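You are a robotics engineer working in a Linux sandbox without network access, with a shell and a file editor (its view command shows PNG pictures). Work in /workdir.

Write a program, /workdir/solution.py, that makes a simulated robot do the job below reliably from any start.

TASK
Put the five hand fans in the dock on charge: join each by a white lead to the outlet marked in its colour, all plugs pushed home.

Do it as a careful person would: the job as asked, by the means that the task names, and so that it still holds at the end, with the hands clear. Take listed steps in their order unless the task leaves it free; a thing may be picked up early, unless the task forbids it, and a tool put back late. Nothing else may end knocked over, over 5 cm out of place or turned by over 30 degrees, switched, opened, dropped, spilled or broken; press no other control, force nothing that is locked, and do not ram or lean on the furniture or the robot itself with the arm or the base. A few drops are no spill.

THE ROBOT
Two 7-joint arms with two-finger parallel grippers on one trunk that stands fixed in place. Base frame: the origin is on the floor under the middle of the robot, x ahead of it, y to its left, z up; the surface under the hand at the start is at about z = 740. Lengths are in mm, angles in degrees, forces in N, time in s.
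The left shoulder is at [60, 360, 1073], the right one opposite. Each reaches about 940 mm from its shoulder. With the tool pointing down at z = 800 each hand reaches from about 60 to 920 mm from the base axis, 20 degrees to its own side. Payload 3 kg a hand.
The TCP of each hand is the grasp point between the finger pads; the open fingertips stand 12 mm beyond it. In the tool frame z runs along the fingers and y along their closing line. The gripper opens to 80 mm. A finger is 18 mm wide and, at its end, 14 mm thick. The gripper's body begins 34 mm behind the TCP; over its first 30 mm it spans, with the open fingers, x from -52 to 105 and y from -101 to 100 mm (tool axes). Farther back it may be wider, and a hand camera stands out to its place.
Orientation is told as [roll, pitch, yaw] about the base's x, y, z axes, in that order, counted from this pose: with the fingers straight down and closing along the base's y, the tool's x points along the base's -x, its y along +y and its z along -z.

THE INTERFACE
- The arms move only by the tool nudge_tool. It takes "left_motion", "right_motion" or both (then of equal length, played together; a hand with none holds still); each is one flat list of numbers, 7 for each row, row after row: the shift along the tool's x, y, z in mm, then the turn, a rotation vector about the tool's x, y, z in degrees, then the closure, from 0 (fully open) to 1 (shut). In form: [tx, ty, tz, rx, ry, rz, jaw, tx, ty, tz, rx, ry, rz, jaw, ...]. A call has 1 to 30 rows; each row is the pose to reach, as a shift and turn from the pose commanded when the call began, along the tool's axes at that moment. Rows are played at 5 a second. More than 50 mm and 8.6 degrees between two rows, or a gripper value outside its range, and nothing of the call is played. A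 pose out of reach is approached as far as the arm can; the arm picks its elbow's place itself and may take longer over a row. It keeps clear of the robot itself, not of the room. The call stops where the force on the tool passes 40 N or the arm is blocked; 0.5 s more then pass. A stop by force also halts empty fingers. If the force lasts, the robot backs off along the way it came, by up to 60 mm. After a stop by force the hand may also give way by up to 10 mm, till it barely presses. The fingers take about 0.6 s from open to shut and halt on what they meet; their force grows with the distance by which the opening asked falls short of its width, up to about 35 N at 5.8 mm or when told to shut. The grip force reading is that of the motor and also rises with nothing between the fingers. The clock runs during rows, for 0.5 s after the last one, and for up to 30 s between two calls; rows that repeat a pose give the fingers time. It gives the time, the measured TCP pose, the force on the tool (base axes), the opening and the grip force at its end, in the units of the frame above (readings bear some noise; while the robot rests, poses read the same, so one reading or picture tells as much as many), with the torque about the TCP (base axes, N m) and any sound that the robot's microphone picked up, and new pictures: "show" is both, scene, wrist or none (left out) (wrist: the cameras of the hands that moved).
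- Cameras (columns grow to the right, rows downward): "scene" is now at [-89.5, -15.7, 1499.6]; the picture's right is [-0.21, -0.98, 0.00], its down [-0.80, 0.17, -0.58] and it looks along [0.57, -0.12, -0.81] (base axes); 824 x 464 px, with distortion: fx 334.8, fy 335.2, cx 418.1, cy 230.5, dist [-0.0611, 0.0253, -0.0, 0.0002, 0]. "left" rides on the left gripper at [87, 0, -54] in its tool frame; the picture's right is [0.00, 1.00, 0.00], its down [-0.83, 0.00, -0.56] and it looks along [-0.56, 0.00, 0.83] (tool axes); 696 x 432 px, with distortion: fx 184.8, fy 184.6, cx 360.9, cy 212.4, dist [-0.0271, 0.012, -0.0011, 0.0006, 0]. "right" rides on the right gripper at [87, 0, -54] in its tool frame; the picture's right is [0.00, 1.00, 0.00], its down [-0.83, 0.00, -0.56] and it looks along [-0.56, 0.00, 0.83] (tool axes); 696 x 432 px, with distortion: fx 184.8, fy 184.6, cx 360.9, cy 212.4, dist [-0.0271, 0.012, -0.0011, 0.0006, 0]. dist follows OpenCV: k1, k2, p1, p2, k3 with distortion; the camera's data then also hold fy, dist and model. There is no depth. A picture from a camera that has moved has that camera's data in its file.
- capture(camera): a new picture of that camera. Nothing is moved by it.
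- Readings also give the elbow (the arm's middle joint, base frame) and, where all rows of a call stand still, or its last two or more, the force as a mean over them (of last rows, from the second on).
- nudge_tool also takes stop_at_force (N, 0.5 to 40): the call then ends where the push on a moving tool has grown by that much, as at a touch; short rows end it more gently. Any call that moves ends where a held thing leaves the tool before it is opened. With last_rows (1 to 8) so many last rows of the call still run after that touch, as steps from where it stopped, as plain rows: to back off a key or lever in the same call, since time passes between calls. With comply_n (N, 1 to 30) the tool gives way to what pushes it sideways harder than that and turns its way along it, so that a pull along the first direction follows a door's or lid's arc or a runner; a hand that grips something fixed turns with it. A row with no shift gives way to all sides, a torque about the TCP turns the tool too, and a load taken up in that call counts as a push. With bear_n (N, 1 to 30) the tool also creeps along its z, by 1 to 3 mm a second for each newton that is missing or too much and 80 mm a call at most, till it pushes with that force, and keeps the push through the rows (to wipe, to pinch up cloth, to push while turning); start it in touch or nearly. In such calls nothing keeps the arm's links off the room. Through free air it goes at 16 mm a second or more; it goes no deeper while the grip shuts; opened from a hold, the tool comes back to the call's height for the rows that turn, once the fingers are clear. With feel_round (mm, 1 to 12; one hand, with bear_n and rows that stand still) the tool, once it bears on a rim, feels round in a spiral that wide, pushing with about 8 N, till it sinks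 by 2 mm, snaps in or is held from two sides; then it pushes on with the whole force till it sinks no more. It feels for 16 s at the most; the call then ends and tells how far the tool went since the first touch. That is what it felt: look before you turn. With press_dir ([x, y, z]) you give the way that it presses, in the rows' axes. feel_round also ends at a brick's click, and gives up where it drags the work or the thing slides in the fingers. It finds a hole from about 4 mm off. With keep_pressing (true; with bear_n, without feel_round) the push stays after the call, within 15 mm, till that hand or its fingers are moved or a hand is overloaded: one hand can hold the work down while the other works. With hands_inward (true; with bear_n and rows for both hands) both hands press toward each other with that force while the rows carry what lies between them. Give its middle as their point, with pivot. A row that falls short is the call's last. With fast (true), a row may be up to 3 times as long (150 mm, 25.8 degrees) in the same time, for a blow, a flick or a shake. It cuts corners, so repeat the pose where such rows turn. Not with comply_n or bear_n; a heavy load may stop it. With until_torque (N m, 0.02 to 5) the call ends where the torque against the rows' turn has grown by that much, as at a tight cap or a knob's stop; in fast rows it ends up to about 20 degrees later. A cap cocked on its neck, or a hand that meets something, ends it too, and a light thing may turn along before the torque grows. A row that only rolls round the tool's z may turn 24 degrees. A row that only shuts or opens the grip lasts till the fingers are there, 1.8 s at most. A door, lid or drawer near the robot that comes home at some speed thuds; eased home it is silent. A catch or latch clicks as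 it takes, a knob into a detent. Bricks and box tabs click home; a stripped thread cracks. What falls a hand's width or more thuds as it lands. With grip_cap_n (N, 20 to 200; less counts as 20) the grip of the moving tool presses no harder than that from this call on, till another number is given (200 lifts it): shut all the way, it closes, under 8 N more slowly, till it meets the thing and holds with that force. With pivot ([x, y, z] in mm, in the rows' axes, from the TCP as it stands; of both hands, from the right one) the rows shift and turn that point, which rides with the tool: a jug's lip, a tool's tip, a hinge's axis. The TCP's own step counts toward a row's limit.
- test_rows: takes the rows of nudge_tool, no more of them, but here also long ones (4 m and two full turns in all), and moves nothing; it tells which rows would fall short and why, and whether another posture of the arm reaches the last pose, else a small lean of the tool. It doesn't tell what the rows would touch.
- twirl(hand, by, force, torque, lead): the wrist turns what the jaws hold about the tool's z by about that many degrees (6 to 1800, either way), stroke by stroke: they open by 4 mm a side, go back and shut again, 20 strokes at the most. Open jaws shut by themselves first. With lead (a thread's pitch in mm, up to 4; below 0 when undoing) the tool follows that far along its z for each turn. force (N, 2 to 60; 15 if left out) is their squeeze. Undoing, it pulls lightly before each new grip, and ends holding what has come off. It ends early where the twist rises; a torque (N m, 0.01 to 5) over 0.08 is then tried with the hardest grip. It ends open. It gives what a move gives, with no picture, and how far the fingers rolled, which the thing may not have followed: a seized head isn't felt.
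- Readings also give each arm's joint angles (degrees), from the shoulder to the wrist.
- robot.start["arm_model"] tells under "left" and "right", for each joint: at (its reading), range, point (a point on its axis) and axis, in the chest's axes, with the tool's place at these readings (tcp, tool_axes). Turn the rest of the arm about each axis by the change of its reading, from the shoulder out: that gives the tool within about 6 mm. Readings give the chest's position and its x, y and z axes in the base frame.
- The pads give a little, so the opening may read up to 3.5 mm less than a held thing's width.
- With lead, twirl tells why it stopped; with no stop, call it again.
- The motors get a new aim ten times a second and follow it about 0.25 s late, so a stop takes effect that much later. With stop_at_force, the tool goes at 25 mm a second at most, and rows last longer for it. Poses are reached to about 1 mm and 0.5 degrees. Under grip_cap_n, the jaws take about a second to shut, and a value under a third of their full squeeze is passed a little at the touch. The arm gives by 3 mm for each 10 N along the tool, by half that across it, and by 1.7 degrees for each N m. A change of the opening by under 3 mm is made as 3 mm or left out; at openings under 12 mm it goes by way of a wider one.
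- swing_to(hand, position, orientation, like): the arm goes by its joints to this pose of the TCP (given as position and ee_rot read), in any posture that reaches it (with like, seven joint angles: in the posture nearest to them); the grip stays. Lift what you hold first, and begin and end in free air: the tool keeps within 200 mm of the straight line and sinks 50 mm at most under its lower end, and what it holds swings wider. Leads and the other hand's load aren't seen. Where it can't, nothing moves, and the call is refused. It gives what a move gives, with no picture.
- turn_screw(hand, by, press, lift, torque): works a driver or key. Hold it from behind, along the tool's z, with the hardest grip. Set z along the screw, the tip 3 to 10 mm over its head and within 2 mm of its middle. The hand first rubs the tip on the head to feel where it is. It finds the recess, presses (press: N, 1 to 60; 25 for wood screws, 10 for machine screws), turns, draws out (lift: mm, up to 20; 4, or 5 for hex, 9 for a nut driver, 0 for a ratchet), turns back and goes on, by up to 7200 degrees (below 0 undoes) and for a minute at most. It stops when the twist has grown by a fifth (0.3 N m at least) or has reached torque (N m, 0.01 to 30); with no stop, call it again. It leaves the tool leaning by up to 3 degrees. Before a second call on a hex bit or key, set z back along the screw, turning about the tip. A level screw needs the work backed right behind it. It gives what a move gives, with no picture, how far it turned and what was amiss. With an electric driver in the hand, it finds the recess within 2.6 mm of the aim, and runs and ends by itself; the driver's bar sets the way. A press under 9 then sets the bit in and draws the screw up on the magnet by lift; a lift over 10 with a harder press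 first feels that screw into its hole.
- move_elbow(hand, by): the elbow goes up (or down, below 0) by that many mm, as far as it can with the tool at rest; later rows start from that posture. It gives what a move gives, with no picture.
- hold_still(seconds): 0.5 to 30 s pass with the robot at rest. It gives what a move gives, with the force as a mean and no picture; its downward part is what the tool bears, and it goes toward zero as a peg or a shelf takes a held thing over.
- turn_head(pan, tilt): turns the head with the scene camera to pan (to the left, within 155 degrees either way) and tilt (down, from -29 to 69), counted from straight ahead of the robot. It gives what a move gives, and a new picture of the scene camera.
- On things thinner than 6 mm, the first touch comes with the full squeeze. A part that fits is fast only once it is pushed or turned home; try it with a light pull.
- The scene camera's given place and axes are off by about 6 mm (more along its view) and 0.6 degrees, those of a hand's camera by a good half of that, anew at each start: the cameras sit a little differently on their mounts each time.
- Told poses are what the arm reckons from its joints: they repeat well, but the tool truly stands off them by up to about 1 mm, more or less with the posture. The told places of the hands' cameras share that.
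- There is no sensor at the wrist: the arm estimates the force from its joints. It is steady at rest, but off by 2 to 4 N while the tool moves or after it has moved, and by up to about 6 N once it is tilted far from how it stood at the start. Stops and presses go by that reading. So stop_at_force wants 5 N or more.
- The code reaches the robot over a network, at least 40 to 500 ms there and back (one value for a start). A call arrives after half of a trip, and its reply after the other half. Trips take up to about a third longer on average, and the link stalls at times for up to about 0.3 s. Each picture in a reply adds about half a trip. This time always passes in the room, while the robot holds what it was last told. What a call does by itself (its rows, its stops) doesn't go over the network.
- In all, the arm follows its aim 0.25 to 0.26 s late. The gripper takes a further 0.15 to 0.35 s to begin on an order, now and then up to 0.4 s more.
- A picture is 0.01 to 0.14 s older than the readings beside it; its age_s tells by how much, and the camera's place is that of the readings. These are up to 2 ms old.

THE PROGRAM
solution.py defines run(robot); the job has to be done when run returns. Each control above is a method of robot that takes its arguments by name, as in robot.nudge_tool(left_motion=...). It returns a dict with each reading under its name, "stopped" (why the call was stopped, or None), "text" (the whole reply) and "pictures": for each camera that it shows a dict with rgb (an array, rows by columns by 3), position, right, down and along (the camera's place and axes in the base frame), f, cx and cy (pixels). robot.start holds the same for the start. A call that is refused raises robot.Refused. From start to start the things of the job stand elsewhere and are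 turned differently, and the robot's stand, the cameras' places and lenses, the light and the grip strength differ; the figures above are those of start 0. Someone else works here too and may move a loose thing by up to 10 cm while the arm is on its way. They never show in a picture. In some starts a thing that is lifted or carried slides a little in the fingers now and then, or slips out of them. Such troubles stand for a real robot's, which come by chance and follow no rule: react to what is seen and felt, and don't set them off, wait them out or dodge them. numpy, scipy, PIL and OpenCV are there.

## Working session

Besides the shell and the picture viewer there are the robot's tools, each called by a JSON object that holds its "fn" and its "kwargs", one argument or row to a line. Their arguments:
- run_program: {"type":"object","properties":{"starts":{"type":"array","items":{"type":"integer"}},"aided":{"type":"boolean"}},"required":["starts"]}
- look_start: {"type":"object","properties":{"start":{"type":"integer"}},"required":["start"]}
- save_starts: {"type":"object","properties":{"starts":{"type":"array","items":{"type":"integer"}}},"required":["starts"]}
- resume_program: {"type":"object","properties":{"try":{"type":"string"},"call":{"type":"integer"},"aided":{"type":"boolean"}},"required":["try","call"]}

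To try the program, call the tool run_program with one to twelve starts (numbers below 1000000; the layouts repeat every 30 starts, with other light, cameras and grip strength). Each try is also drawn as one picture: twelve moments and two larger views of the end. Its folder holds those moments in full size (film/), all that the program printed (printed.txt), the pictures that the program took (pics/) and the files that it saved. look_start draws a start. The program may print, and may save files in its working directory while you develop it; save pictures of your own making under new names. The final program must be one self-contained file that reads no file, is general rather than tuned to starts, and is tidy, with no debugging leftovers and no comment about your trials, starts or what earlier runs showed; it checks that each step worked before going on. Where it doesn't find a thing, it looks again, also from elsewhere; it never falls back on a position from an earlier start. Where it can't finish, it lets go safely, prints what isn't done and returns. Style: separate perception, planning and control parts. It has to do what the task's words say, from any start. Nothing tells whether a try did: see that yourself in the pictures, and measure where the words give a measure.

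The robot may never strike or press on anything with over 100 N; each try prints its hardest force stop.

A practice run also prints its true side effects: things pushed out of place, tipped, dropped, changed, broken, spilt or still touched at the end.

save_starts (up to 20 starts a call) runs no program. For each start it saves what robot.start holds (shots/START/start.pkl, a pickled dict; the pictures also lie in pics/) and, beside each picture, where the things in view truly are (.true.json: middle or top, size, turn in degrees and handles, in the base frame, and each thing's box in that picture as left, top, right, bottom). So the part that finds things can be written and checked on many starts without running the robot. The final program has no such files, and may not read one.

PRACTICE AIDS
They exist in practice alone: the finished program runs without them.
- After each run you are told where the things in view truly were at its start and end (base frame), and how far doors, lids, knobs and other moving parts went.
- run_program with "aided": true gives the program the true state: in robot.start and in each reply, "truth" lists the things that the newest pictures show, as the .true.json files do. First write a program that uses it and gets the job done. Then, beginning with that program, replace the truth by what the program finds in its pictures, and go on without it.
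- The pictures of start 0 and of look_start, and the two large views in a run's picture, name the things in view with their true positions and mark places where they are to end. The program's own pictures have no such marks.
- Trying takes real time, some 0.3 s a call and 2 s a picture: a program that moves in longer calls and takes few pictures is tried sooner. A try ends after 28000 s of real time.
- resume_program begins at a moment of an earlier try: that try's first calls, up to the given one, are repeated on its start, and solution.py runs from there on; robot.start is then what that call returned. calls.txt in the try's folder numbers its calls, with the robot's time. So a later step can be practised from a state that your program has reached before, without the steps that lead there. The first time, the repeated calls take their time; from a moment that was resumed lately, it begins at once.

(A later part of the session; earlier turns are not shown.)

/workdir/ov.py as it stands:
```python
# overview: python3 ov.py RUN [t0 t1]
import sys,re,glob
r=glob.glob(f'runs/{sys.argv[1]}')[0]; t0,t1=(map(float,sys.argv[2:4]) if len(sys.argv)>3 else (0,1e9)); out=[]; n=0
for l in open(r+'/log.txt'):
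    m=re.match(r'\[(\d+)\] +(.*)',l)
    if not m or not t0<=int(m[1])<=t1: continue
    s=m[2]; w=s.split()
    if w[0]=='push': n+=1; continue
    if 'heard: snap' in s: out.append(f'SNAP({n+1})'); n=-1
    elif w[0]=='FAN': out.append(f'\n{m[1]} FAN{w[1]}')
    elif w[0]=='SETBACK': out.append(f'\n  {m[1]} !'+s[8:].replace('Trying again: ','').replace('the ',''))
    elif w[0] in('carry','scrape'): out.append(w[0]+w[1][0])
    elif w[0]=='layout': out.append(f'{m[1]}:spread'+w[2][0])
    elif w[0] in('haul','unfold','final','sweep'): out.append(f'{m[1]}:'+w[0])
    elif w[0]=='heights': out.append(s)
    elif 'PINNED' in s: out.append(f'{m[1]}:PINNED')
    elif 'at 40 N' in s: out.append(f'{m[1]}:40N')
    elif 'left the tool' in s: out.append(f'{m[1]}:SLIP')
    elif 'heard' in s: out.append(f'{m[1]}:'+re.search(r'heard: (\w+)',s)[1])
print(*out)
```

```bash
cd /workdir; cat src/f_plan.py
```

```text
# ============================================================================
# Planning
# ============================================================================

# A plug is taken with the hand leaning back over its cord, and put in with the hand leaning forward.
GRASP_TILT = -48.0
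INSERTION_TILT = {LARGE: 42.0, SMALL: 39.5}   # the lesser keeps the camera off the hub
GRASP_BACK = {LARGE: 6.0, SMALL: 7.0}      # how far behind the plug's middle the TCP goes
CLEAN = 7.0                                # a grasp that costs less has a good hold and takes no cord with it
TRAVEL_HEIGHT = 175.0                      # of the TCP over the table
TETHER_REACH = 278.0                       # how far from one plugged end the other may be laid down
LANDING_X = -130.0                         # where, in the dock's frame, a hanging plug is let down
RUN_IN = 22.0                              # a plug is drawn forward as it is laid down, which straightens its cord
STRAIGHT_LEAD = 385.0                      # between the plugs of a lead that is laid out
HANGING = 40.0                             # how far behind the TCP the cord hangs from a plug in the fingers
HANGING_HEIGHT = 446.0                     # at which a plug is held for its lead to hang clear of the table
DEEP_OVERLAP = 1200.0                      # the area, in mm², from which two leads' cords may be wound round each other


@dataclass
class Station:
    """A pose of the TCP. The yaw isn't wrapped, so it tells which way round the wrist goes."""
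    p: np.ndarray
    yaw: float = 0.0
    tilt: float = 0.0
    roll: float = 0.0

    @property
    def angles(self):
        return vec(self.yaw, self.tilt, self.roll)

    @property
    def pose(self):
        return Pose(self.p, tool_axes(*self.angles))

    def shifted(self, shift):
        return replace(self, p=self.p + shift)

    def at_height(self, z):
        return replace(self, p=vec(self.p[0], self.p[1], z))

    def toward(self, other, share):
        return Station(self.p + share * (other.p - self.p), *(self.angles + share * (other.angles - self.angles)))

    def following(self, before, after):
        """This station, moved over the table as a plug is from one pose to another."""
        swing = wrap(heading(after.R[:, 0]) - heading(before.R[:, 0]))
        place = after.p + turn(0, 0, swing) @ (self.p - before.p)
        return Station(place, self.yaw + swing, self.tilt).at_height(self.p[2])


def camera_station(place, yaw=0.0, tilt=CAMERA_DOWN_TILT):
    return Station(place - tool_axes(yaw, tilt) @ CAMERA_IN_TOOL, yaw, tilt)


def wrist_yaw(hand, yaw):
    """The equal yaw that lies in this wrist's range."""
    return SIDE[hand] * ((SIDE[hand] * yaw + 215) % 360 - 215)


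def fingertip_depth(tilt):
    """How far the fingers' lowest edge lies below the TCP."""
    return 12 * np.cos(np.radians(tilt)) + 9 * abs(np.sin(np.radians(tilt)))


@lru_cache
def hand_points(opening, shut_to=None):
    """Points on the underside of the hand, with the fingers' way from this opening to a narrower one."""
    inside = (opening if shut_to is None else shut_to + 3) / 2
    fingers = [(x, side * y, z) for side in (1, -1) for z, half, inner, outer in
               ((12, 9, 0, 14), (8, 9, 0, 14.5), (2, 9, 0, 15), (-4, 9, 0, 15), (-10, 10, 2, 21), (-16, 11, 4, 27),
                (-25, 12, 5, 31))
               for x in np.linspace(-half, half, 5) for y in np.linspace(inside + inner, opening / 2 + outer, 6)]
    body = [(x, y, z) for y in np.linspace(-106, 106, 28)
            for x, z in ((0, -32), (-23, -32), (23, -32), (-32, -42), (32, -42), (-34, -62), (34, -62))]
    block = [(x, y, z) for y in np.linspace(-27, 27, 9) for x, z in ((-42, -43), (-52, -43), (-52, -52), (-53, -65),
                                                                     (-54, -80), (-47, -110), (-47, -135))]
    camera = [(x, y, z) for y in (-18, 0, 18) for x, z in ((55, -52), (74, -50), (91, -44), (110, -66))]
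    return np.array(fingers + body + block + camera, float)


def obstacles(dock, holes):
    """Boxes, in the dock's frame, round the dock and the plugs that stand in these holes."""
    return DOCK_BOXES + [(p - (9, 12, 0), p + (9, 12, 48)) for p in map(dock.frame.local, holes)]


def clings(cord, plug):
    """Whether a cord runs over or against this plug's body, and so might ride along between the fingers."""
    x, y, _ = Pose(plug.pose.p, turn(0, 0, heading(plug.axis))).local(cord).T
    return plug.pitch < 3 and ((abs(x - 1) < plug.shape.body[0] / 2) & (abs(y) < plug.shape.body[1] / 2 + 3)).any()


class Relief:
    """Heights over the table of all that is in the hand's way when it goes for one plug, or for a cord."""

    def __init__(self, survey, leads, plug=None, with_own_cord=True):
        self.survey, self.table = survey, survey.dock.table
        self.heights = np.where(survey.white > 0.6, 2 * CORD_RADIUS, -np.inf).astype(np.float32)
        self.without([plug] if plug else [])
        self.pinned = bool(plug) and any(clings(lead.cord, plug) for lead in leads if lead.cord is not None)
        for lead in sorted(leads, key=lambda lead: plug not in lead.plugs):
            if lead.cord is not None and plug not in lead.plugs:
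                self._stroke(lead.cord, 2, 2 * CORD_RADIUS)
            elif lead.cord is not None and not with_own_cord:
                near, far = np.array_split(lead.cord if plug is lead.small else lead.cord[::-1], 2)
                self._stroke(near, 11, -np.inf)
                self._stroke(far, 4, 2 * CORD_RADIUS)
        for other in survey.plugs:
            if other is not plug:
                self._stroke(other.spine(7)[1:-1], other.shape.body[1] - 3, 2 * other.pose.p[2] - other.lowest
                             - self.table + 1)
        x, y = np.meshgrid(survey.XS, survey.YS, indexing="ij")
        for low, high in survey.boxes:
            inside = (x > low[0] - 2) & (x < high[0] + 2) & (y > low[1] - 2) & (y < high[1] + 2)
            self.heights[inside] = np.maximum(self.heights[inside], high[2] + HUB_HEIGHT + 1.5)

    def _stroke(self, points, width, height):
        mask = np.zeros(self.heights.shape, np.uint8)
        line = np.column_stack(self.survey.cell(np.array(points))[::-1]).astype(np.int32)
        cv2.polylines(mask, [line], False, 1, int(round(width / Survey.CELL)))
        self.heights[mask > 0] = height

    def without(self, plugs, cord=None):
        """Count these plugs, and this cord, as taken away."""
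        for plug in plugs:
            self._stroke([plug.tail - 6 * plug.axis, plug.pose.p + 17 * plug.axis], plug.shape.body[1] + 9, -np.inf)
        if cord is not None:
            self._stroke(cord, 11, -np.inf)
        return self

    def blockage(self, points):
        """Per set of points: (how many touch cords alone, how deep the deepest lies in something taller)."""
        heights = self.heights[self.survey.cell(points)]
        depth = heights - (points[..., 2] - self.table)
        tall = heights > 2 * CORD_RADIUS
        return ((depth > 0) & ~tall).sum(-1), np.where(tall, np.maximum(depth, 0), 0).max(-1)


def clear_of(relief, station, margin=15.0):
    """This station, raised if need be till the hand has room over what stands on the table."""
    depth = relief.blockage(station.shifted(-margin * UP).pose.apply(hand_points(30.0)))[1]
    return station.shifted(depth * UP)


@dataclass
class Grasp:
    station: Station
    opening: float
    cost: float = 0.0
    slack: float = 0.0      # for a grasp on a cord, how much of it lies between the fingers and the plug


@dataclass
class Layout:
    """How a lead is taken by one plug and laid out straight, and the poses of its plugs after that."""
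    plug: Plug
    grasp: Grasp
    way: list
    small: Pose
    large: Pose


def leaning_station(hand, plug, table, askew=0.0):
    """Where the hand takes a plug so that it can put it in. The fingers straighten a plug that lies askew."""
    yaw = heading(plug.axis) + 180 + askew
    place = plug.pose.p + GRASP_BACK[plug.shape] * direction(yaw)
    return Station(vec(place[0], place[1], table + fingertip_depth(GRASP_TILT)), wrist_yaw(hand, yaw), GRASP_TILT)


def leaning_grasp(hand, plug, relief):
    """The leaning grasp, if the plug lies flat on bare table and the hand has room; else None."""
    width = plug.shape.body[1]
    bed = lying(plug.shape, plug.pose.p, heading(plug.axis), relief.table - 3).apply(
        [(x, side * (width / 2 + y), 0) for x in range(-16, 23, 3) for y in (2, 4, 6) for side in (1, -1)])
    flat = plug.roll <= 15 and abs(plug.pitch) <= 6 and plug.lowest <= relief.table + 2.5
    if not flat or relief.pinned or relief.blockage(bed)[0] > 2:
        return None
    for askew, gap in ((0, 5), (0, 3), (8, 5), (-8, 5)):
        station = leaning_station(hand, plug, relief.table, askew)
        cords, depth = relief.blockage(station.pose.apply(hand_points(width + 2 * gap, width)))
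        if cords < 3 and depth == 0 and -130 < SIDE[hand] * station.yaw < 125:
            return Grasp(station, width + 2 * gap)
    return None


def faces_tip(station, plug):
    """Whether the camera is on the side of the plug's tip, as in the leaning grasp."""
    return direction(station.yaw) @ plug.axis < 0


def upright_grasps(hand, plug, relief, leans=(0, -15, 15)):
    """Grasps from above that have room, best first. Those that touch no cord cost less than CLEAN."""
    grasps, width = [], plug.shape.body[2 if plug.on_edge else 1]
    for along, rise, flip, lean, gap in itertools.product((0, -5, 5, -10, 10), (1.2, 4.3), (180, 0), leans, (5, 3)):
        place = plug.pose.p + along * plug.axis
        height = max(relief.table, place[2] - plug.shape.body[2] / 2 - 2) + rise + fingertip_depth(lean)
        station = Station(vec(place[0], place[1], height), wrist_yaw(hand, heading(plug.axis) + flip), lean)
        cords, depth = relief.blockage(station.pose.apply(hand_points(width + 2 * gap, width)))
        if depth == 0:
            cost = min(cords, 12) + 0.1 * cords + 0.15 * abs(along) + 2.5 * (rise - 1.2) + 0.08 * abs(lean)
            grasps.append(Grasp(station, width + 2 * gap, cost + 0.5 * (5 - gap) + CLEAN * relief.pinned))
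    return sorted(grasps, key=lambda grasp: grasp.cost + CLEAN / 2 * (not faces_tip(grasp.station, plug)))


def cord_grasps(hand, cord, evidence, relief):
    """Grasps from above on a cord, given from its plug on, that have room and take nothing else; best first."""
    grasps, dock = [], relief.survey.dock
    local = dock.frame.local(cord)
    for k in range(1, len(cord) - 2):
        way, height = unit(cord[k + 2] - cord[k - 1]), cord[k, 2] - relief.table
        if evidence[max(k - 2, 0):k + 3].mean() < 0.55 or abs(way[2]) > 0.9 or local[k, 0] < dock.edge + 14:
            continue
        for swing, overlap, opening in itertools.product((0, -25, 25, 180, 155, 205), (9, 4.5, 0.5), (22, 13)):
            tips = max(height - overlap, 0.0) if height > 7 else 0.0
            station = Station(vec(*cord[k, :2], relief.table + tips + fingertip_depth(0)),
                              wrist_yaw(hand, heading(way) + swing))
            cords, depth = relief.blockage(station.pose.apply(hand_points(opening, 8.0)))
            if depth == 0 and cords < 3:
                cost = (0.1 * k * CORD_STEP + 0.1 * abs(wrap(2 * swing)) + 0.02 * abs(station.yaw) + 2 * cords
                        + 0.7 * (9 - overlap) + 3 * (opening < 20) * (1 + (height > 7)) + 4 * (local[k, 0] > 10))
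                grasps.append(Grasp(station, opening, cost, (k + 1) * CORD_STEP))
    return sorted(grasps, key=lambda grasp: grasp.cost)


def hauling_way(hand, grasp, plug, way, place, relief, tether):
    """Stations by which a plug is lifted on its cord, which runs this way in the fingers, and laid down at a place.

    None if the cord's other end would be pulled."""
    start, axis, hang = grasp.station, place.R[:, 0], grasp.slack + plug.shape.length
    yaw = start.yaw + np.clip(wrap(heading(-axis) - heading(way)), -70, 70)
    yaw = yaw if wrist_yaw(hand, yaw) == yaw else start.yaw
    tip = vec(*(place.p + axis * plug.shape.length / 2)[:2], relief.table + fingertip_depth(0))
    below = np.vstack([np.linspace(a, b, 30) for a, b in ((plug.pose.p, start.p), (start.p, tip))])
    rise = hang if tether is None else min(hang, 130.0)
    height = rise + max(relief.blockage(np.column_stack([below[:, :2], np.full(60, relief.table)]))[1], 0)
    laying = [Station(tip - back * axis + up * UP, yaw) for back, up in
              ((18, height), (18, 0.8 * rise), (0.65 * hang, 0.45 * rise), (0.95 * hang, 5.0))]
    for k, station in enumerate(laying):
        depth = relief.blockage(station.pose.apply(hand_points(grasp.opening + 8)))[1]
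        laying[k] = station.shifted((depth + 8) * (depth > 0) * UP)
    stations = [start.at_height(max(laying[0].p[2], start.p[2] + 20))] + laying
    if tether is None or all(np.linalg.norm(s.p - tether - 35 * UP) < CORD_LENGTH - 45 - grasp.slack for s in stations):
        return stations
    return None


def leaning_over(start, goal, table):
    """Stations by which the fingers, on both sides of a plug, go from an upright grasp to the leaning one."""
    stations = [start.toward(replace(goal, yaw=start.yaw), share) for share in np.linspace(0, 1, 8)[1:]]
    return [station.at_height(table + fingertip_depth(station.tilt) + 2.0) for station in stations]


def scrapes(hand, plug, relief):
    """Strokes of a fingertip's edge that draw a flat plug out to where it can be grasped, best first.

    Each is (station, shift)."""
    width, top, options = plug.shape.body[1], 2 * plug.pose.p[2] - plug.lowest, []
    track = [(x, y, 0) for x in np.linspace(-0.4, 0.45, 10) * plug.shape.length for y in np.linspace(0, 1, 10)]
    for yaw, length in itertools.product(heading(plug.axis) + vec(90, -90), (14, 22, 30)):
        shift = -length * direction(yaw)
        swept = vec(*plug.pose.p[:2], relief.table + 1) + np.array(track) @ [
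            direction(heading(plug.axis)), shift * (1 + (width / 2 + 3) / length), UP]
        cords, depth = relief.blockage(swept)
        grasps = [upright_grasps(hand, Plug(plug.shape, plug.pose.shifted(shift * (1 + error / length))), relief, (0,))
                  for error in (-3, 1)]
        cost = 0.1 * length + np.mean([min([grasp.cost for grasp in some], default=np.inf) for some in grasps])
        if depth > 0 or cost > CLEAN + 3:
            continue
        for tilt, beyond, along in itertools.product((30, 24, 18), (2.0, 0.5, -1.0), (0, 7, -7)):
            edge = plug.pose.p + (width / 2 + beyond) * direction(yaw) + along * plug.axis
            edge[2] = top - 3.2
            start = Station(edge - tool_axes(yaw, tilt) @ (9, 0, 12), wrist_yaw(hand, yaw), tilt)
            hull = start.pose.apply(hand_points(3.0)) + np.linspace(0, 1, 4)[:, None, None] * shift
            if relief.blockage(hull.reshape(-1, 3))[1] == 0:
                options.append((cost + 0.3 * cords - 1.5 * beyond + 0.15 * abs(along) - 0.05 * tilt
< truncated lines 278-317 >

    hole, if any, is the next that its lead goes into. A cord that is pushed back, kinked or turned far would spring
    or twist."""
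    dock, shape, tether = relief.survey.dock, plug.shape, lead.socket
    anchor = tether if lead.cord is None else lead.cord[len(lead.cord) // 2]
    anchor = plug.tail - 150 * plug.axis if anchor is None else anchor
    spots = table_spots(hand, relief, span)
    if tether is not None:
        spots = spots[np.linalg.norm(spots - tether, axis=1) < reach]
    distance = np.linalg.norm(spots - plug.pose.p, axis=1)
    penalty = 0.1 * distance + 0.3 * np.maximum(distance - 150, 0) + remoteness(spots, hole, avoid)
    if tether is None:
        penalty += 0.25 * np.maximum(np.linalg.norm(plug.pose.p - anchor) - np.linalg.norm(spots - anchor, axis=1), 0)
        penalty += 30 * plug.on_edge * (distance < 60)
    elif plug.on_edge:      # an arch of cord that leans to one side twists it; drawn taut to the other side, it doesn't
        wanted = -np.copysign(25, bearing(dock, tether, plug.pose.p))
        penalty += 3 * abs(bearing(dock, tether, spots) - wanted) + reach - np.linalg.norm(spots - tether, axis=1)
    else:
        penalty += 0.6 * np.maximum(abs(bearing(dock, tether, spots)) - 20, 0)
    options = []
    for yaw in SIDE[hand] * np.arange(-105, 106, 15):
        trailing = anchor - spots - 25 * direction(yaw)
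        kink = abs(wrap(np.degrees(np.arctan2(trailing[:, 1], trailing[:, 0])) - yaw))
        swing = abs(wrap(yaw + 180 - heading(plug.axis)))
        cost = (penalty + crowding(hand, shape, relief, spots, yaw) + 0.3 * np.maximum(kink - 25, 0)
                + 0.08 * swing + 0.5 * max(swing - 50, 0) * (not plug.on_edge))
        options += [(cost[i], lying(shape, spots[i], yaw + 180, relief.table)) for i in np.argsort(cost)[:2]]
    return sorted(options, key=lambda option: option[0])


def straight_places(hand, relief, hole, avoid):
    """Poses (small plug, large plug), best first, in which a lead could lie straight on the table."""
    dock, options = relief.survey.dock, []
    spots = table_spots(hand, relief, (dock.edge + 48, -40))
    for yaw in dock.yaw + vec(90, -90, 75, -75, 60, -60):
        ends = spots + STRAIGHT_LEAD * direction(yaw)
        strip = plane_grid(Pose(0.5 * UP, turn(0, 0, yaw)), np.arange(30, STRAIGHT_LEAD + 70, 5), (-14, 0, 14))
        crossed, bumped = relief.blockage(spots[:, None] + strip.reshape(-1, 3))
        cords, depth = relief.blockage(ends[:, None] + Station(13 * UP, yaw).pose.apply(hand_points(40.0)))
        cost = (crowding(hand, SMALL, relief, spots, yaw) + remoteness(spots, hole, avoid) + 6 * bumped + 3 * depth
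                + 0.5 * np.minimum(cords, 20) + 0.4 * crossed + 0.02 * abs(spots - hole)[:, 1]
                + 0.05 * abs(dock.frame.local(spots)[:, 0] - LANDING_X - 20) + 0.1 * (90 - abs(yaw)))
        usable = ((abs(ends[:, 1]) < 500) & (abs(dock.frame.local(ends)[:, 1]) < 470) & (SIDE[hand] * ends[:, 1] > -250)
                  & (bumped < 15) & (depth < 15))
        options += [(cost[i], lying(SMALL, spots[i], yaw + 180, relief.table), lying(LARGE, ends[i], yaw, relief.table))
                    for i in np.argsort(cost) if usable[i]][:12:3]
    return [option[1:] for option in sorted(options, key=lambda option: option[0])[:10]]


def spreading_way(hand, start, plug, stages, place, far_place, crosswise, relief):
    """Stations by which a plug, gripped from above, is lifted by stages (point, height) till its lead hangs free, and
    is then drawn down to a place so that the other plug comes to lie at far_place.

    Held crosswise, it gives that one a quarter turn."""
    run = place.R[:, 0]
    if crosswise:
        place = Pose(place.p, turn(0, 0, -90 * np.sign(run[1])) @ place.R)
    end = start.following(plug.pose, place)
    end = replace(end, yaw=wrist_yaw(hand, end.yaw))
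    depth = relief.blockage(end.pose.apply(hand_points(40.0)))[1]

    def above(point, height, station=end):
        trailing = min(height / 250, 1) * HANGING * turn(0, 0, station.yaw - start.yaw) @ plug.axis
        return replace(station, p=vec(*point[:2], relief.table + height) + trailing * (1, 1, 0))
    top, tip = HANGING_HEIGHT, far_place.p - 50 * run
    return [*[above(*stage, start) for stage in stages], *[above(tip, top)] * 8, above(tip, top - 45),
            above(tip + 80 * run, top - 85), above(tip + 210 * run, top - 190), end.shifted(45 * UP - 20 * run),
            end.shifted((depth + 6) * UP)]


def outline(lead):
    """The convex patch of table that a lead takes up. A cord that wasn't followed is taken to lie in a U."""
    points = lead.cord if lead.cord is not None else np.vstack(
        [plug.pose.apply(box_corners((-205, -20, 0), (-25, 20, 0))) for plug in lead.plugs])
    return cv2.convexHull(points[:, :2].astype(np.float32))


def entangled_with(lead, leads):
    """The loose lead, if any, that lies so deep in this one that it might hang on it when it is lifted."""
    coiled = [one for one in leads if one.socket is None
              and (len(one.plugs) < 2 or apart(*one.plugs) < 0.7 * STRAIGHT_LEAD)]
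    overlaps = {other: cv2.intersectConvexConvex(outline(lead), outline(other))[0]
                for other in coiled if other is not lead and lead in coiled}
    debug("  overlaps", [round(a) for a in overlaps.values()]) if any(overlaps.values()) else 0  #DBG
    return max((other for other in overlaps if overlaps[other] > DEEP_OVERLAP), key=overlaps.get, default=None)


def unfolding_ways(hand, start, plug, beside, relief):
    """Ways, best first, to open the U of a lead: its plug, gripped from above, is swung round the U's bend, over
    the plug that lies beside it. Each is (the plug's place, stations)."""
    dock, bend = relief.survey.dock, plug.tail - 165 * plug.axis
    sense, ways = np.sign(np.cross(plug.axis, beside.pose.p - plug.pose.p)[2]), []
    for radius, swing in itertools.product((160, 135, 110, 85), (160, 145, 130, 115)):
        yaw = heading(plug.axis) + sense * swing
        place = lying(plug.shape, bend + radius * direction(yaw), yaw, relief.table)
        end = start.following(plug.pose, place)
        on_table = abs(place.p[1]) < 545 and dock.frame.local(place.p)[0] > dock.edge + 25
        in_range = -215 < SIDE[hand] * end.yaw < 170
        if on_table and in_range and relief.blockage(end.pose.apply(hand_points(30.0)))[1] == 0:
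            ways.append((place, [start.toward(end, share).shifted(height * UP) for share, height in
                                 ((0, 40), (0.2, 100), (0.5, 145), (0.8, 100), (1, 30), (1, 3))]))
    return ways


def insertion_station(hole, held, dock, height, tilt=None):
    """The station at which the held plug (given in tool axes) stands upright with its tip this high over a hole."""
    if tilt is None:
        tilt = 90 - np.degrees(np.arctan2(held.axis[2], held.axis[0]))
    tip = held.pose.p + held.axis * held.shape.length / 2
    return Station(hole + height * UP - tool_axes(dock.yaw, tilt) @ tip, dock.yaw, tilt)


def leaning_mouth(hole, held, dock, lean):
    """The station at which the held plug's tip meets a hole, with the plug leaning this far toward the robot.

    Where the hand can't lean so far it is drawn back instead, and the plug turns in the fingers."""
    beyond = max(lean - (3 if held.shape is SMALL else 6), 0)
    station = insertion_station(hole, held, dock, 0, INSERTION_TILT[held.shape] + lean - beyond)
    return station.shifted(-0.42 * beyond * dock.frame.R[:, 0])


def next_trial(misses):
    """Where a plug that has missed its hole at these places is most likely to find it, and with what lean.

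    Places are (x, y), in the dock's axes, from where the hole was expected. A plug that has turned in the fingers
    is off along x."""
    x, y = np.meshgrid(np.arange(-8, 10, 0.25), np.arange(-4, 4.1, 0.25), indexing="ij")
    chance = ((1 + ((x - 0.5) / 3.0) ** 2) * (1 + (y / 1.5) ** 2)) ** -2.0
    for missed_x, missed_y in misses:
        chance *= 1 - 0.95 * np.exp(-((x - missed_x) / 1.25) ** 4 - ((y - missed_y) / 1.05) ** 4)
    best = np.argmax(ndimage.gaussian_filter(chance, (2.5, 2.0)))
    return x.flat[best], y.flat[best], np.interp(x.flat[best], (-6, -2, 1.5, 3), (-11, 0, 0, 3))


def landing_place(relief, socket):
    """A bare place in front of a socket on which the other plug of its lead can be let down."""
    dock = relief.survey.dock
    row = dock.frame.local(socket)[1]
    wanted = row + 0.3 * np.clip(row, -FAN_PITCH, FAN_PITCH) * (abs(row) < 1.5 * FAN_PITCH)
    ys = wanted + np.arange(-60, 61, 10)
    spots = plane_grid(dock.frame, [LANDING_X], ys, -HUB_HEIGHT)[0]
    bed = plane_grid(Pose(0.5 * UP, dock.frame.R), np.arange(-20, 70, 3), np.arange(-35, 36, 3)).reshape(-1, 3)
    cords, depth = relief.blockage(spots[:, None] + bed)
    return spots[np.argmin(0.3 * abs(ys - wanted) + np.minimum(cords, 40) + 3 * depth)]


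def lifting_foot(dock, lead):
    """The place over which a lead is lifted off the table."""
    x, y, z = dock.frame.local(lead.middle)
    return dock.frame.apply((np.clip(x, LANDING_X, -50), y, z))


def dangling_way(start, over, foot, landing):
    """Stations from a leaning grasp to over a hole, by which the lead is lifted over foot till it hangs free, which
    parts it from other leads and undoes its coils, and is let down with its other plug on the landing place."""
    def above(place, height):
        return replace(start, p=vec(*place[:2], landing[2] + height) - HANGING * direction(start.yaw))
    top, table = HANGING_HEIGHT, landing[2]
    lifted, down = above(foot, 250), above(landing, top - 70)
    return [start.toward(lifted, 0.35).at_height(table + 125), lifted, above(foot, top), *[above(landing, top)] * 6,
            down, down.toward(over, 0.4).at_height(table + 285), down.toward(over, 0.8).at_height(table + 205)]


def over_lane(dock, socket, lane, height, span):
    """The point over a lane, this high over the table, that is span away from the plug that stands in a socket."""
    x, row, z = dock.frame.local(socket)
    aside, rise = np.clip(lane - row, -130, 130), height - HUB_HEIGHT - z - 33
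    return dock.frame.apply((x - np.sqrt(span ** 2 - aside ** 2 - rise ** 2), row + aside, height - HUB_HEIGHT))


def drawing_out(dock, lead, station):
    """Stations that draw a lifted plug toward the table's front till its plugged cord is nearly taut, first low and
    then higher. That takes the cord out from beside and under the fan's loop. The plug's tail faces the fan."""
    row = dock.frame.local(lead.socket)[1]
    lane = row + np.clip(lead.lane - row, -50, 50)
    return [replace(station, p=over_lane(dock, lead.socket, lane, height, span))
            for height, span in ((48, 315), (150, 310))]


def arching_ways(start, over, lead, dock):
    """Ways from a leaning grasp to over a hole, by which a cord that is plugged into a fan at its other end is
    lifted clear of the fan's loop; best first."""
    ways, lifted = [], start.shifted(28 * UP)
    for tilt in (-25, 0, start.tilt):
        low, high = drawing_out(dock, lead, replace(start, yaw=dock.yaw, tilt=tilt))
        top = replace(high.toward(over, 0.45), p=over_lane(dock, lead.socket, dock.frame.local(high.p)[1], 265, 266))
        ways.append([lifted, low, high, top, over.at_height(lead.socket[2] + 175)])
    return ways + [[lifted, *ways[0][2:]], [lifted, *ways[0][3:]]]


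def carrying_height(grasp, end, axis, relief):
    """How far a plug is lifted so that it and the hand clear all that lies on their way."""
    hull = np.vstack([hand_points(grasp.opening), box_corners((-33, -9, 0), (33, 9, 14))])
    behind = end.shifted(-RUN_IN * axis)
    swept = [a.toward(b, share).pose.apply(hull) for a, b in ((grasp.station, behind), (behind, end))
             for share in np.linspace(0, 1, 16)]
    return relief.blockage(np.vstack(swept))[1] + 22


def carrying_way(start, end, axis, lift, lead, dock):
    """Stations by which a plug is taken to where it lies along this axis, with its cord lifted over things."""
    last = [end.shifted(lift * UP), end.shifted(10 * UP)]
    if lead.socket is None:
        extra = np.clip(0.5 * np.linalg.norm(end.p - start.p) - lift, 0, 50)
        return [start.shifted((lift + extra) * UP),
                end.shifted((lift + extra) * UP - (RUN_IN + 0.4 * extra) * axis)] + last
    facing = replace(end, yaw=end.yaw + wrap(dock.yaw - heading(-axis)))
    across = replace(end, p=over_lane(dock, lead.socket, dock.frame.local(end.p)[1], 150, 290))
    return [start.shifted(lift * UP), *drawing_out(dock, lead, facing), across] + last


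def rolling_way(start, plug, roll, relief):
    """Stations by which a plug, gripped on edge from above, is lifted, rolled over this far, and brought down leaning
    to that side; or None if the hand or the wrist has no room for it."""
    offset, lean = start.pose.local(plug.pose.p), np.copysign(20, roll)
    hull = np.vstack([hand_points(30.0), *[box_corners((-55, -55, z), (55, 55, z)) for z in (-160, -210, -260)]])
    stages = [(60, 0), (125, 0.4 * roll), (125, roll), (125, roll), (70, lean), (20, lean), (12, lean)]
    way = [Station(vec(*plug.pose.p[:2], relief.table + height) - tool_axes(start.yaw, 0, angle) @ offset,
                   start.yaw, 0, angle) for height, angle in stages]
    return way if all(relief.blockage(station.pose.apply(hull))[1] == 0 for station in way) else None


def low_way(start, over):
    return [start.shifted(100 * UP + 26 * unit(over.p - start.p))]


def transfer_ways(start, over, lead, dock, landing):
    """The ways by which a plug of this lead can go from a leaning grasp to over its hole, best first."""
    if lead.socket is not None:
        return arching_ways(start, over, lead, dock) + [low_way(start, over)]
    foot = lifting_foot(dock, lead)
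    return [dangling_way(start, over, landing + share * (foot - landing), landing) for share in (1, 0.5, 0)] + [
        low_way(start, over)]


def next_fan(fans, dock):
    """Middle fans first, and none whose large plug would stand where the camera must go for a later one."""
    def blocks(fan):
        outlet = ROW[dock.outlet_of_fan[fan]] * OUTLET_PITCH
        return any(abs(outlet - ROW[other] * FAN_PITCH) < 30 for other in fans if other != fan)
    return min(fans, key=lambda fan: (blocks(fan), abs(ROW[fan]), fan))


def lead_for(fan, fans, leads, dock):
    """Of the leads that fall to this fan's side when all are shared out along the row, the one farthest in front."""
    places = dock.frame.local([lead.middle for lead in leads])
    doubts = [(lead.doubt + 150 * (len(lead.plugs) < 2)) ** 2 for lead in leads]
    cost = (places[:, 1] - FAN_PITCH * ROW[fans, None]) ** 2 + doubts
    cost[fans.index(fan)] -= 1e7
    shares = [j for i, j in zip(*linear_sum_assignment(cost)) if np.sign(ROW[fans[i]]) == np.sign(ROW[fan])]
    return leads[min(shares, key=lambda j: dock.frame.local([plug.pose.p for plug in leads[j].plugs])[:, 0].mean())]
```

```bash
cd /workdir; cat dbg.py; cat lg.py; cat d9.py; python3 ov.py 064_start147 0 1500; python3 ov.py 064_start165 0 1500
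```

```text
import pickle as _pk, sys as _sys, time as _tm
np.set_printoptions(precision=1,suppress=True,linewidth=200)
_D={'views':[],'surveys':[],'plugs':[],'t':0,'n':0}
_F=open('log.txt','w') if __name__!='sol_dev' else _sys.stdout
_print=print
def debug(*a):
    _print(f"[{_D['t']:.0f}]",*[round(float(x),2) if isinstance(x,(float,np.floating)) else x for x in a],file=_F,flush=True)
def debug_reply(arm,r):
    _D['t']=r['t']
    ex=[l for l in r['text'].split('\n') if not l.startswith(('left_','right_','chest','head','t:','stops so','pictures','left joints','right joints')) and 'joints allow' not in l and 'changed by as much as was asked' not in l]
    if ex: debug('   !',' | '.join(ex)[:150])
def debug_view(arm,r,v):
    p=dict(r['pictures'][arm.hand]); p['rgb']=cv2.imencode('.png',p['rgb'])[1]
    v.no=len(_D['views']); v.truth=r.get('truth'); _D['views'].append(dict(pic=p,hand=arm.hand,tool=(v.tool.p,v.tool.R),opening=v.opening,mount=arm.mount,truth=r.get('truth'),t=_D['t']))
def _cmp(views,p):
    T=[x for v in views for x in (v.truth or []) if 'plug' in x['name']]
    s=f"{p.shape.name[0]}{p.pose.p.round()} h{heading(p.axis):.0f} r{p.roll:.0f} p{p.pitch:.0f} s{p.score:.2f}"
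    if T:
        x=min(T,key=lambda x:np.linalg.norm(x['centre']-p.pose.p)); e=x['centre']-p.pose.p
        s+=f" e{p.pose.local(x['centre'])} tilt{x['tilt']}" if x['name'][0]==p.shape.name[0] and np.linalg.norm(e)<9 else ' FALSE'
    return s
def debug_survey(arm,S):
    d=S.dock; _D['surveys'].append(dict(views=[v.no for v in S.views],dock=(d.frame.p,d.frame.R,d.outlets,d.sockets,d.outlet_of_fan),t=_D['t']))
    odd=[s for p in S.plugs for s in [_cmp(S.views,p)] if 'FALSE' in s or p.score<.6 or p.roll>10 or abs(p.pitch)>3]
    debug('survey',len(_D['surveys'])-1,[v.no for v in S.views],len(S.plugs),'plugs;',' / '.join(odd))
def debug_plug(tag,v,p):
    if p is None: return debug(tag,v.no,None)
    _D['plugs'].append((tag,v.no,p.shape.name,p.pose.p.copy(),p.pose.R.copy(),p.score)); debug(tag,v.no,_cmp([v],p))
def debug_leads(J):
    f=lambda p:'-' if p is None else '%d,%d'%tuple(J.working.dock.frame.local(p.pose.p)[:2])
    debug('  leads',*[f"{'*' if l is J.lead else ''}[{f(l.small)} {f(l.large)} d{l.doubt:.0f}{'' if l.cord is None else 'c'}]" for l in J.leads])
def debug_after(J,arm):
    v=arm.look(); debug('after',v.no)
def debug_final(J):
    arm=J.working; v=J.dock_views(arm,arm.dock.frame.apply((0,110*arm.side,0)))[-1]
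    debug('final',v.no)
def debug_end(robot):
    _pk.dump(_D,open('dbg.pkl','wb'))

if __name__!='sol_dev':
    def print(*a): _D['n']+=1; debug('SETBACK',*a)
def debug_scene(J):
    r=J.robot.capture(camera='scene'); T=[x for x in r.get('truth') or [] if x['name']=='large plug']
    _D.setdefault('scenes',[]).append((_D['t'],cv2.imencode('.jpg',r['pictures']['scene']['rgb'])[1]))
    if T and J.lead.large:
        x=min(T,key=lambda x:np.linalg.norm((x['centre']-J.working.pose.p)[:2])-.5*x['centre'][2]); debug('scene',len(_D['scenes'])-1,J.working.dock.frame.local(J.working.pose.p).round(),J.working.dock.frame.local(x['centre']).round(),x['tilt'])
# compact log: python3 lg.py RUN t0 t1 [width]
import sys,re,glob
r=glob.glob(f'runs/{sys.argv[1]}')[0]; t0,t1=float(sys.argv[2]),float(sys.argv[3]); w=int(sys.argv[4]) if len(sys.argv)>4 else 130
for l in open(r+'/log.txt'):
    m=re.match(r'\[(\d+)\] +(.*)',l)
    if not m or not t0<=int(m[1])<=t1: continue
    s=re.sub(r' +',' ',m[2]).replace('[ ','[').replace('. ',' ').replace('Trying again: ','')
    if s.startswith(('joints','held change','hole','aim (0, 0)','! heard: snap','held ')): continue
    if s.startswith('down') and abs(float(s.split()[1]))<1.3: continue
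    if s.startswith('survey'): s=re.sub(r'\[(\d+), .*?\] ',r'v\1 ',s,count=1); s=re.sub(r' e\[.*?\]','',s)
    if s.startswith('! stopped in row'): s=re.sub(r'\(.*?hand\): the force on the tool passed its limit','',s)[:40]
    print(m[1],s[:w])
# d9.py RUN k1 k2.. : rectified survey pictures side by side
from vv import *
D=load(sys.argv[1]); ims=[]
y0,y1=(float(a) for a in sys.argv[2].split(','))
for k in map(int,sys.argv[3:]):
    e=D['surveys'][k]; d=e['dock']; dock=Dock(Pose(d[0],d[1]),d[2],d[3],d[4]); vs=[view_of(D,i) for i in e['views']]
    g=plane_grid(dock.frame,np.arange(170,-200,-1.),np.arange(y1,y0,-1.),-31); im=np.zeros(g.shape,np.float32); best=np.full(g.shape[:2],np.inf)
    for v in vs:
        r=v.camera.p-g; c=np.where(v.sees(g),(r**2).sum(2)/r[...,2],np.inf); b=c<best; best[b]=c[b]; im[b]=v.sample(g)[b]
    im=im.astype(np.uint8); cv2.putText(im,f"{k} t{e['t']:.0f}",(3,16),0,.6,(255,0,0),2); ims.append(im)
c=max(1,int(1300/(y1-y0))); c=min(c,len(ims)); ims+=[ims[0]*0]*(-len(ims)%c); save('v/m.png',np.vstack([np.hstack(ims[i:i+c]) for i in range(0,len(ims),c)]))

73 FAN2 carrys SNAP(2) carryl SNAP(2) 
256 FAN1 SNAP(2) carryl carryl SNAP(2) 
572 FAN3 carrys SNAP(5) SNAP(2) 
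747 FAN0 SNAP(2) carryl carryl SNAP(2) 
960 FAN4 
  978 !small plug isn't in sight. 1006:spreadl carrys 1127:spreads 1154:pop 1184:final 
  1184 !The large plug of fan 4 from left has come out. 
  1218 !fingers didn't shut cleanly on small plug. 
  1282 !fingers didn't shut cleanly on small plug. 
  1326 !fingers didn't shut cleanly on small plug. 1347:spreads 
  1431 !fingers didn't shut cleanly on small plug. 
  1497 !fingers didn't shut cleanly on small plug.

76 FAN2 carrys SNAP(4) 
  218 !large plug isn't in sight. 270:haul carrys carryl 
  429 !fingers didn't shut cleanly on large plug. 
  482 !fingers didn't shut cleanly on large plug. carryl 
  575 !large plug isn't in sight. 639:haul 
  653 !fingers missed cord. 702:haul carryl 
  819 !left arm didn't get through. 
  896 !left arm didn't get through. carryl 
  987 !fingers didn't shut cleanly on large plug. 1010:haul 1043:40N carryl 
  1124 !fingers didn't shut cleanly on large plug. 
1127 FAN1 heights 2.45 5.27 1174:unfold 1203:spreadl SNAP(2) carryl SNAP(1) 
1417 FAN3 carrys 1464:40N
```

```bash
cd /workdir; python3 lg.py 064_start147 470 1130 200 | grep -v "push\|^... aim\|out of reach\|close\|caged\|grip\|after\|lane"; echo; python3 lg.py 064_start165 76 720 200 | grep -v "push\|^... aim\|out of reach\|close\|caged\|after\|lane"
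```

```text
504 survey 7 v63 7 plugs; 
504 tether [-76 -125.] 0.15
504 tether [-126 29.] 0.75
504 tether [-34 232.] 0.37
504 leads *[- -125,29 d17] [1,245 -34,232 d10c] [-1,-139 -75,-125 d19c] [-63,-268 -94,-287 d18c]
504 leaning False 0.01 -0.03 0.52
504 carry large 0.0 [494.4 -29.9 753.7] [33.9 0 0 ] [478.1 15.6 745 ] 15.0
545 transfer 0 6 [-130 117 -34.]
572 FAN 3 -168.0
591 survey 8 v72 7 plugs; s[579 -368 747.] h-60 r90 p-0 s0.44 FALSE
591 leads [-2,-140 -76,-125 d31c] *[-63,-269 -94,-289 d26c] [1,244 -34,232 d19c]
591 overlaps [9, 0]
591 leaning False 0.01 0.0 0.51
591 carry small 3.6 [552.2 -321.4 753.7] [-62.1 0 0 ] [498.1 -300.7 744.2] -45.0
609 down 1.65 [-3.3 0.1 3.3]
616 down 1.35 [-1.9 -1 0.5]
625 transfer 0 4 [-130 -203 -34.]
655 lifted 2.27 0.06
661 lifted 1.81 0.06
672 lean 4
698 survey 9 v83 5 plugs; s[552 -291 750.] h-161 r2 p1 s0.56 FALSE
698 tether [-76 -126.] 0.53
698 leads *[- -76,-125 d80] [1,244 -34,232 d16c] [-2,-139 - d60]
698 leaning True 0.0 -0.01 0.48
717 transfer 0 6 [-130 -117 -34.]
747 FAN 0 -168.0
767 survey 10 v91 3 plugs; l[492 -273 746.] h-170 r0 p0 s0.49 tilt90
767 leads *[1,245 -34,232 d11c] [- -127,-214 d60]
767 leaning True 0.01 -0.0 0.5
784 transfer 0 4 [-130 220.3 -34 ]
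839 survey 11 v99 2 plugs; l[537 201 750.] h-180 r90 p0 s0.64 tilt90 / l[490 -274 746.] h-171 r0 p0 s0.49 tilt90
839 tether [-83 260.] 0.51
839 leads *[- -82,260 d50] [- -130,-214 d60]
839 leaning False 89.99 0.01 0.52
839 carry large 0.0 [537.2 200.7 756.3] [0.2 0 0 ] [478.1 75.6 745 ] -0.0
867 down 4.25 [-0.2 0.4 1.1]
893 survey 12 v106 2 plugs; l[490 -274 746.] h-170 r0 p0 s0.48 tilt90
893 tether [-136 129.] 0.74
893 leads *[- -135,128 d17] [- -130,-214 d60]
893 leaning False 0.02 -0.0 0.5
893 carry large 0.0 [484.1 69.6 753.7] [30.7 0 0 ] [478 105.6 745 ] 15.0
930 transfer 0 6 [-130 58.5 -34 ]
960 FAN 4 -168.0
978 survey 13 v115 1 plugs; l[491 -273 749.] h-170 r90 p0 s0.67 tilt90
978 leads *[- -129,-212 d60]
978 SETBACK the small plug isn't in sight.
992 withdraw failed [614.8 66.1 932.5] [26.5, 69.8, 18.5, 28.0, 2.7, 110.8, 37.7]
1006 survey 14 v120 1 plugs; l[490 -273 749.] h-170 r90 p0 s0.67 tilt90
1006 leads *[- -129,-211 d60]
1006 layout right large 1.2 [9.9 -15 0 ] [180 -15 0.] [[-110.0, 210.0, -30.0], [-110.0, -175.0, -29.0]]
1073 survey 15 v126 2 plugs; l[501 -223 746.] h-48 r0 p0 s0.56 tilt90
1073 leads *[5,-151 - d60]
1073 leaning False 0.01 0.0 0.51
1073 carry small 2.7 [617 -216.1 755.7] [33.4 15 0 ] [478.1 -29.4 744.3] -105.0
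1095 down -1.37 [0.3 1.4 0.4]
1106 no regrasp False
1127 survey 16 v132 2 plugs; s[464 -20 747.] h180 r90 p0 s0.61 tilt101 / l[502 -223 746.] h-49 r0 p-0 s0.42 tilt90
1127 leads *[-156,40 - d60]
1127 leaning False 89.98 0.04 0.53
1127 layout right small 0.0 [-0.1 0 0 ] [90 0 0.] [[-60.0, -225.0, -30.0], [-60.0, 160.0, -29.0]]

76 survey 0 v5 10 plugs; 
76 FAN 2 -168.0
109 survey 1 v18 10 plugs; 
109 leads [-71,-168 -109,-161 d13c] [-96,155 -129,175 d14c] *[-72,-41 -106,-60 d87] [4,209 -33,202 d52c] [7,-196 -30,-198 d14c]
109 overlaps [0, 0, 0, 842]
109 leaning False 0.01 -0.01 0.5
109 carry small 0.0 [446.1 48.8 752.6] [-61.5 0 0 ] [377 90.6 743.2] -15.0
133 grip 12.4
150 grip 12.4
150 transfer 0 4 [-130 9.8 -34 ]
180 lifted 4.84 0.06
186 lifted 5.24 0.05
218 survey 2 v29 8 plugs; 
218 tether [-110 -162.] 0.18
218 tether [-129 175.] 0.17
218 tether [-33 202.] 0.26
218 tether [-30 -198.] 0.32
218 leads [-71,-168 -109,-161 d16c] [-96,154 -129,174 d13c] [4,209 -33,201 d52c] [7,-196 -30,-198 d15c] *[- - d60]
218 SETBACK the large plug isn't in sight.
247 survey 3 v34 8 plugs; 
247 tether [-129 175.] 0.15
247 tether [-109 -160.] 0.15
247 tether [-33 203.] 0.22
247 tether [-30 -199.] 0.26
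247 leads [-97,155 -129,175 d14c] [-71,-168 -109,-160 d17c] [4,209 -32,202 d89] [8,-198 -30,-198 d18c] *[- - d60]
270 cord [[41.0, -68.0, -2.0], [13.0, -64.0, 8.0], [-3.0, -58.0, 31.0], [-17.0, -51.0, 57.0], [-32.0, -41.0, 80.0], [-23.0, -46.0, 108.0], [4.0, -41.0, 119.0]] 0.47
270 haul 40.0 6.97 [528.1 27.6 791.5] -15.78 [436 30.7 743.9] -105.0
279 down -3.62 [-0.9 0.5 1.4]
283 grip 2.4
318 survey 4 v45 9 plugs; 
318 tether [-129 175.] 0.14
318 tether [-109 -161.] 0.17
318 tether [-33 203.] 0.22
318 tether [-30 -199.] 0.28
318 tether [-55 -140.] 0.77
318 leads *[- -54,-140 d46] [-96,155 -129,175 d13c] [-72,-168 -109,-160 d16c] [8,-197 -30,-198 d12c] [4,210 -32,202 d52c]
318 leaning False 0.01 -0.01 0.58
318 carry small 0.0 [447.1 -78.2 752.6] [-101.4 0 0 ] [387.1 0.6 743.2] -105.0
346 grip 12.4
372 survey 5 v51 9 plugs; 
372 tether [-129 175.] 0.18
372 tether [-33 202.] 0.23
372 tether [-55 -141.] 0.76
372 tether [-30 -199.] 0.26
372 tether [-108 -146.] 0.32
372 leads *[- -54,-140 d15] [-96,154 -129,174 d14c] [8,-197 -30,-199 d12c] [4,209 -33,201 d51c] [-134,-92 -107,-146 d98]
372 leaning False 0.01 -0.02 0.57
372 carry large 0.75 [459.9 -47.9 752.6] [156.7 0 0 ] [387 60.6 743.9] 105.0
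401 grip 17.6
429 grip 17.6
429 SETBACK the fingers didn't shut cleanly on the large plug.
452 survey 6 v59 9 plugs; 
452 tether [-108 -146.] 0.19
452 tether [-33 202.] 0.27
452 tether [-129 175.] 0.18
452 tether [-30 -199.] 0.29
452 tether [-131 -37.] 0.81
452 leads [-134,-91 -107,-146 d82] [-96,155 -129,175 d14c] *[- -131,-37 d27] [4,209 -33,201 d49c] [7,-197 -30,-198 d16c]
452 leaning True 0.03 -0.01 0.52
482 grip 18.0
482 SETBACK the fingers didn't shut cleanly on the large plug.
505 survey 7 v66 9 plugs; l[391 55 747.] h-84 r28 p-2 s0.78 tilt90
505 tether [-129 176.] 0.18
505 tether [-130 -35.] 0.79
505 tether [-107 -146.] 0.19
505 tether [-33 203.] 0.27
505 tether [-30 -198.] 0.32
505 leads *[- -129,-35 d16] [-96,155 -128,175 d9c] [-134,-91 -107,-145 d86] [4,209 -33,202 d55c] [8,-197 -29,-198 d16c]
505 leaning False 27.67 -1.64 -0.57
505 carry large 0.0 [390.5 54.9 754.1] [96.2 0 0 ] [378.4 150.2 744.8] 15.0
535 grip 17.6
545 down 1.51 [0.6 -0.1 0.9]
575 survey 8 v74 9 plugs; s[374 147 748.] h-140 r11 p-4 s0.62 FALSE
575 tether [-108 -146.] 0.17
575 tether [-129 175.] 0.18
575 tether [-33 202.] 0.24
575 tether [-30 -198.] 0.27
575 leads [-134,-91 -107,-145 d86] [-97,155 -129,175 d16c] [4,209 -33,202 d54c] [7,-196 -30,-198 d15c] *[- - d60] [-145,56 - d60]
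575 SETBACK the large plug isn't in sight.
612 survey 9 v80 9 plugs; s[375 146 749.] h-137 r19 p-1 s0.56 FALSE
612 tether [-129 175.] 0.18
612 tether [-30 -198.] 0.24
612 tether [-33 203.] 0.24
612 tether [-108 -146.] 0.16
612 leads [-96,155 -129,175 d9c] [8,-196 -29,-198 d12c] [4,210 -33,202 d55c] [-134,-91 -107,-145 d91] *[- - d60]
639 cord [[10.0, -198.0, 24.0], [9.0, -171.0, 37.0], [10.0, -145.0, 52.0], [11.0, -131.0, 78.0], [13.0, -117.0, 104.0], [14.0, -94.0, 122.0], [11.0, -65.0, 121.0]] 0.48
639 haul 10.0 2.3 [529.9 -102.7 802.9] -89.87 [437.4 0.2 744.8] -105.0
649 down -2.04 [1.1 1.1 0.7]
653 grip 0.0
653 SETBACK the fingers missed the cord.
675 survey 10 v91 9 plugs; s[372 145 745.] h41 r0 p0 s0.58 FALSE
675 tether [-129 176.] 0.28
675 tether [-107 -146.] 0.22
675 tether [-33 203.] 0.3
675 tether [-30 -198.] 0.34
675 leads [-96,155 -128,175 d9c] [-134,-91 -107,-145 d84] [8,-196 -29,-198 d12c] [4,209 -33,202 d50c] *[- - d60]
702 cord [[101.0, 13.0, 35.0], [84.0, 37.0, 38.0], [60.0, 49.0, 47.0], [35.0, 48.0, 64.0], [11.0, 47.0, 80.0], [0.0, 36.0, 106.0], [1.0, 12.0, 120.0]] 0.55
702 haul 15.0 6.12 [617.1 112.1 813.3] -55.77 [437.4 0.2 744.8] -105.0
712 down -2.33 [1.3 -0.2 1.1]
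715 grip 2.4
```

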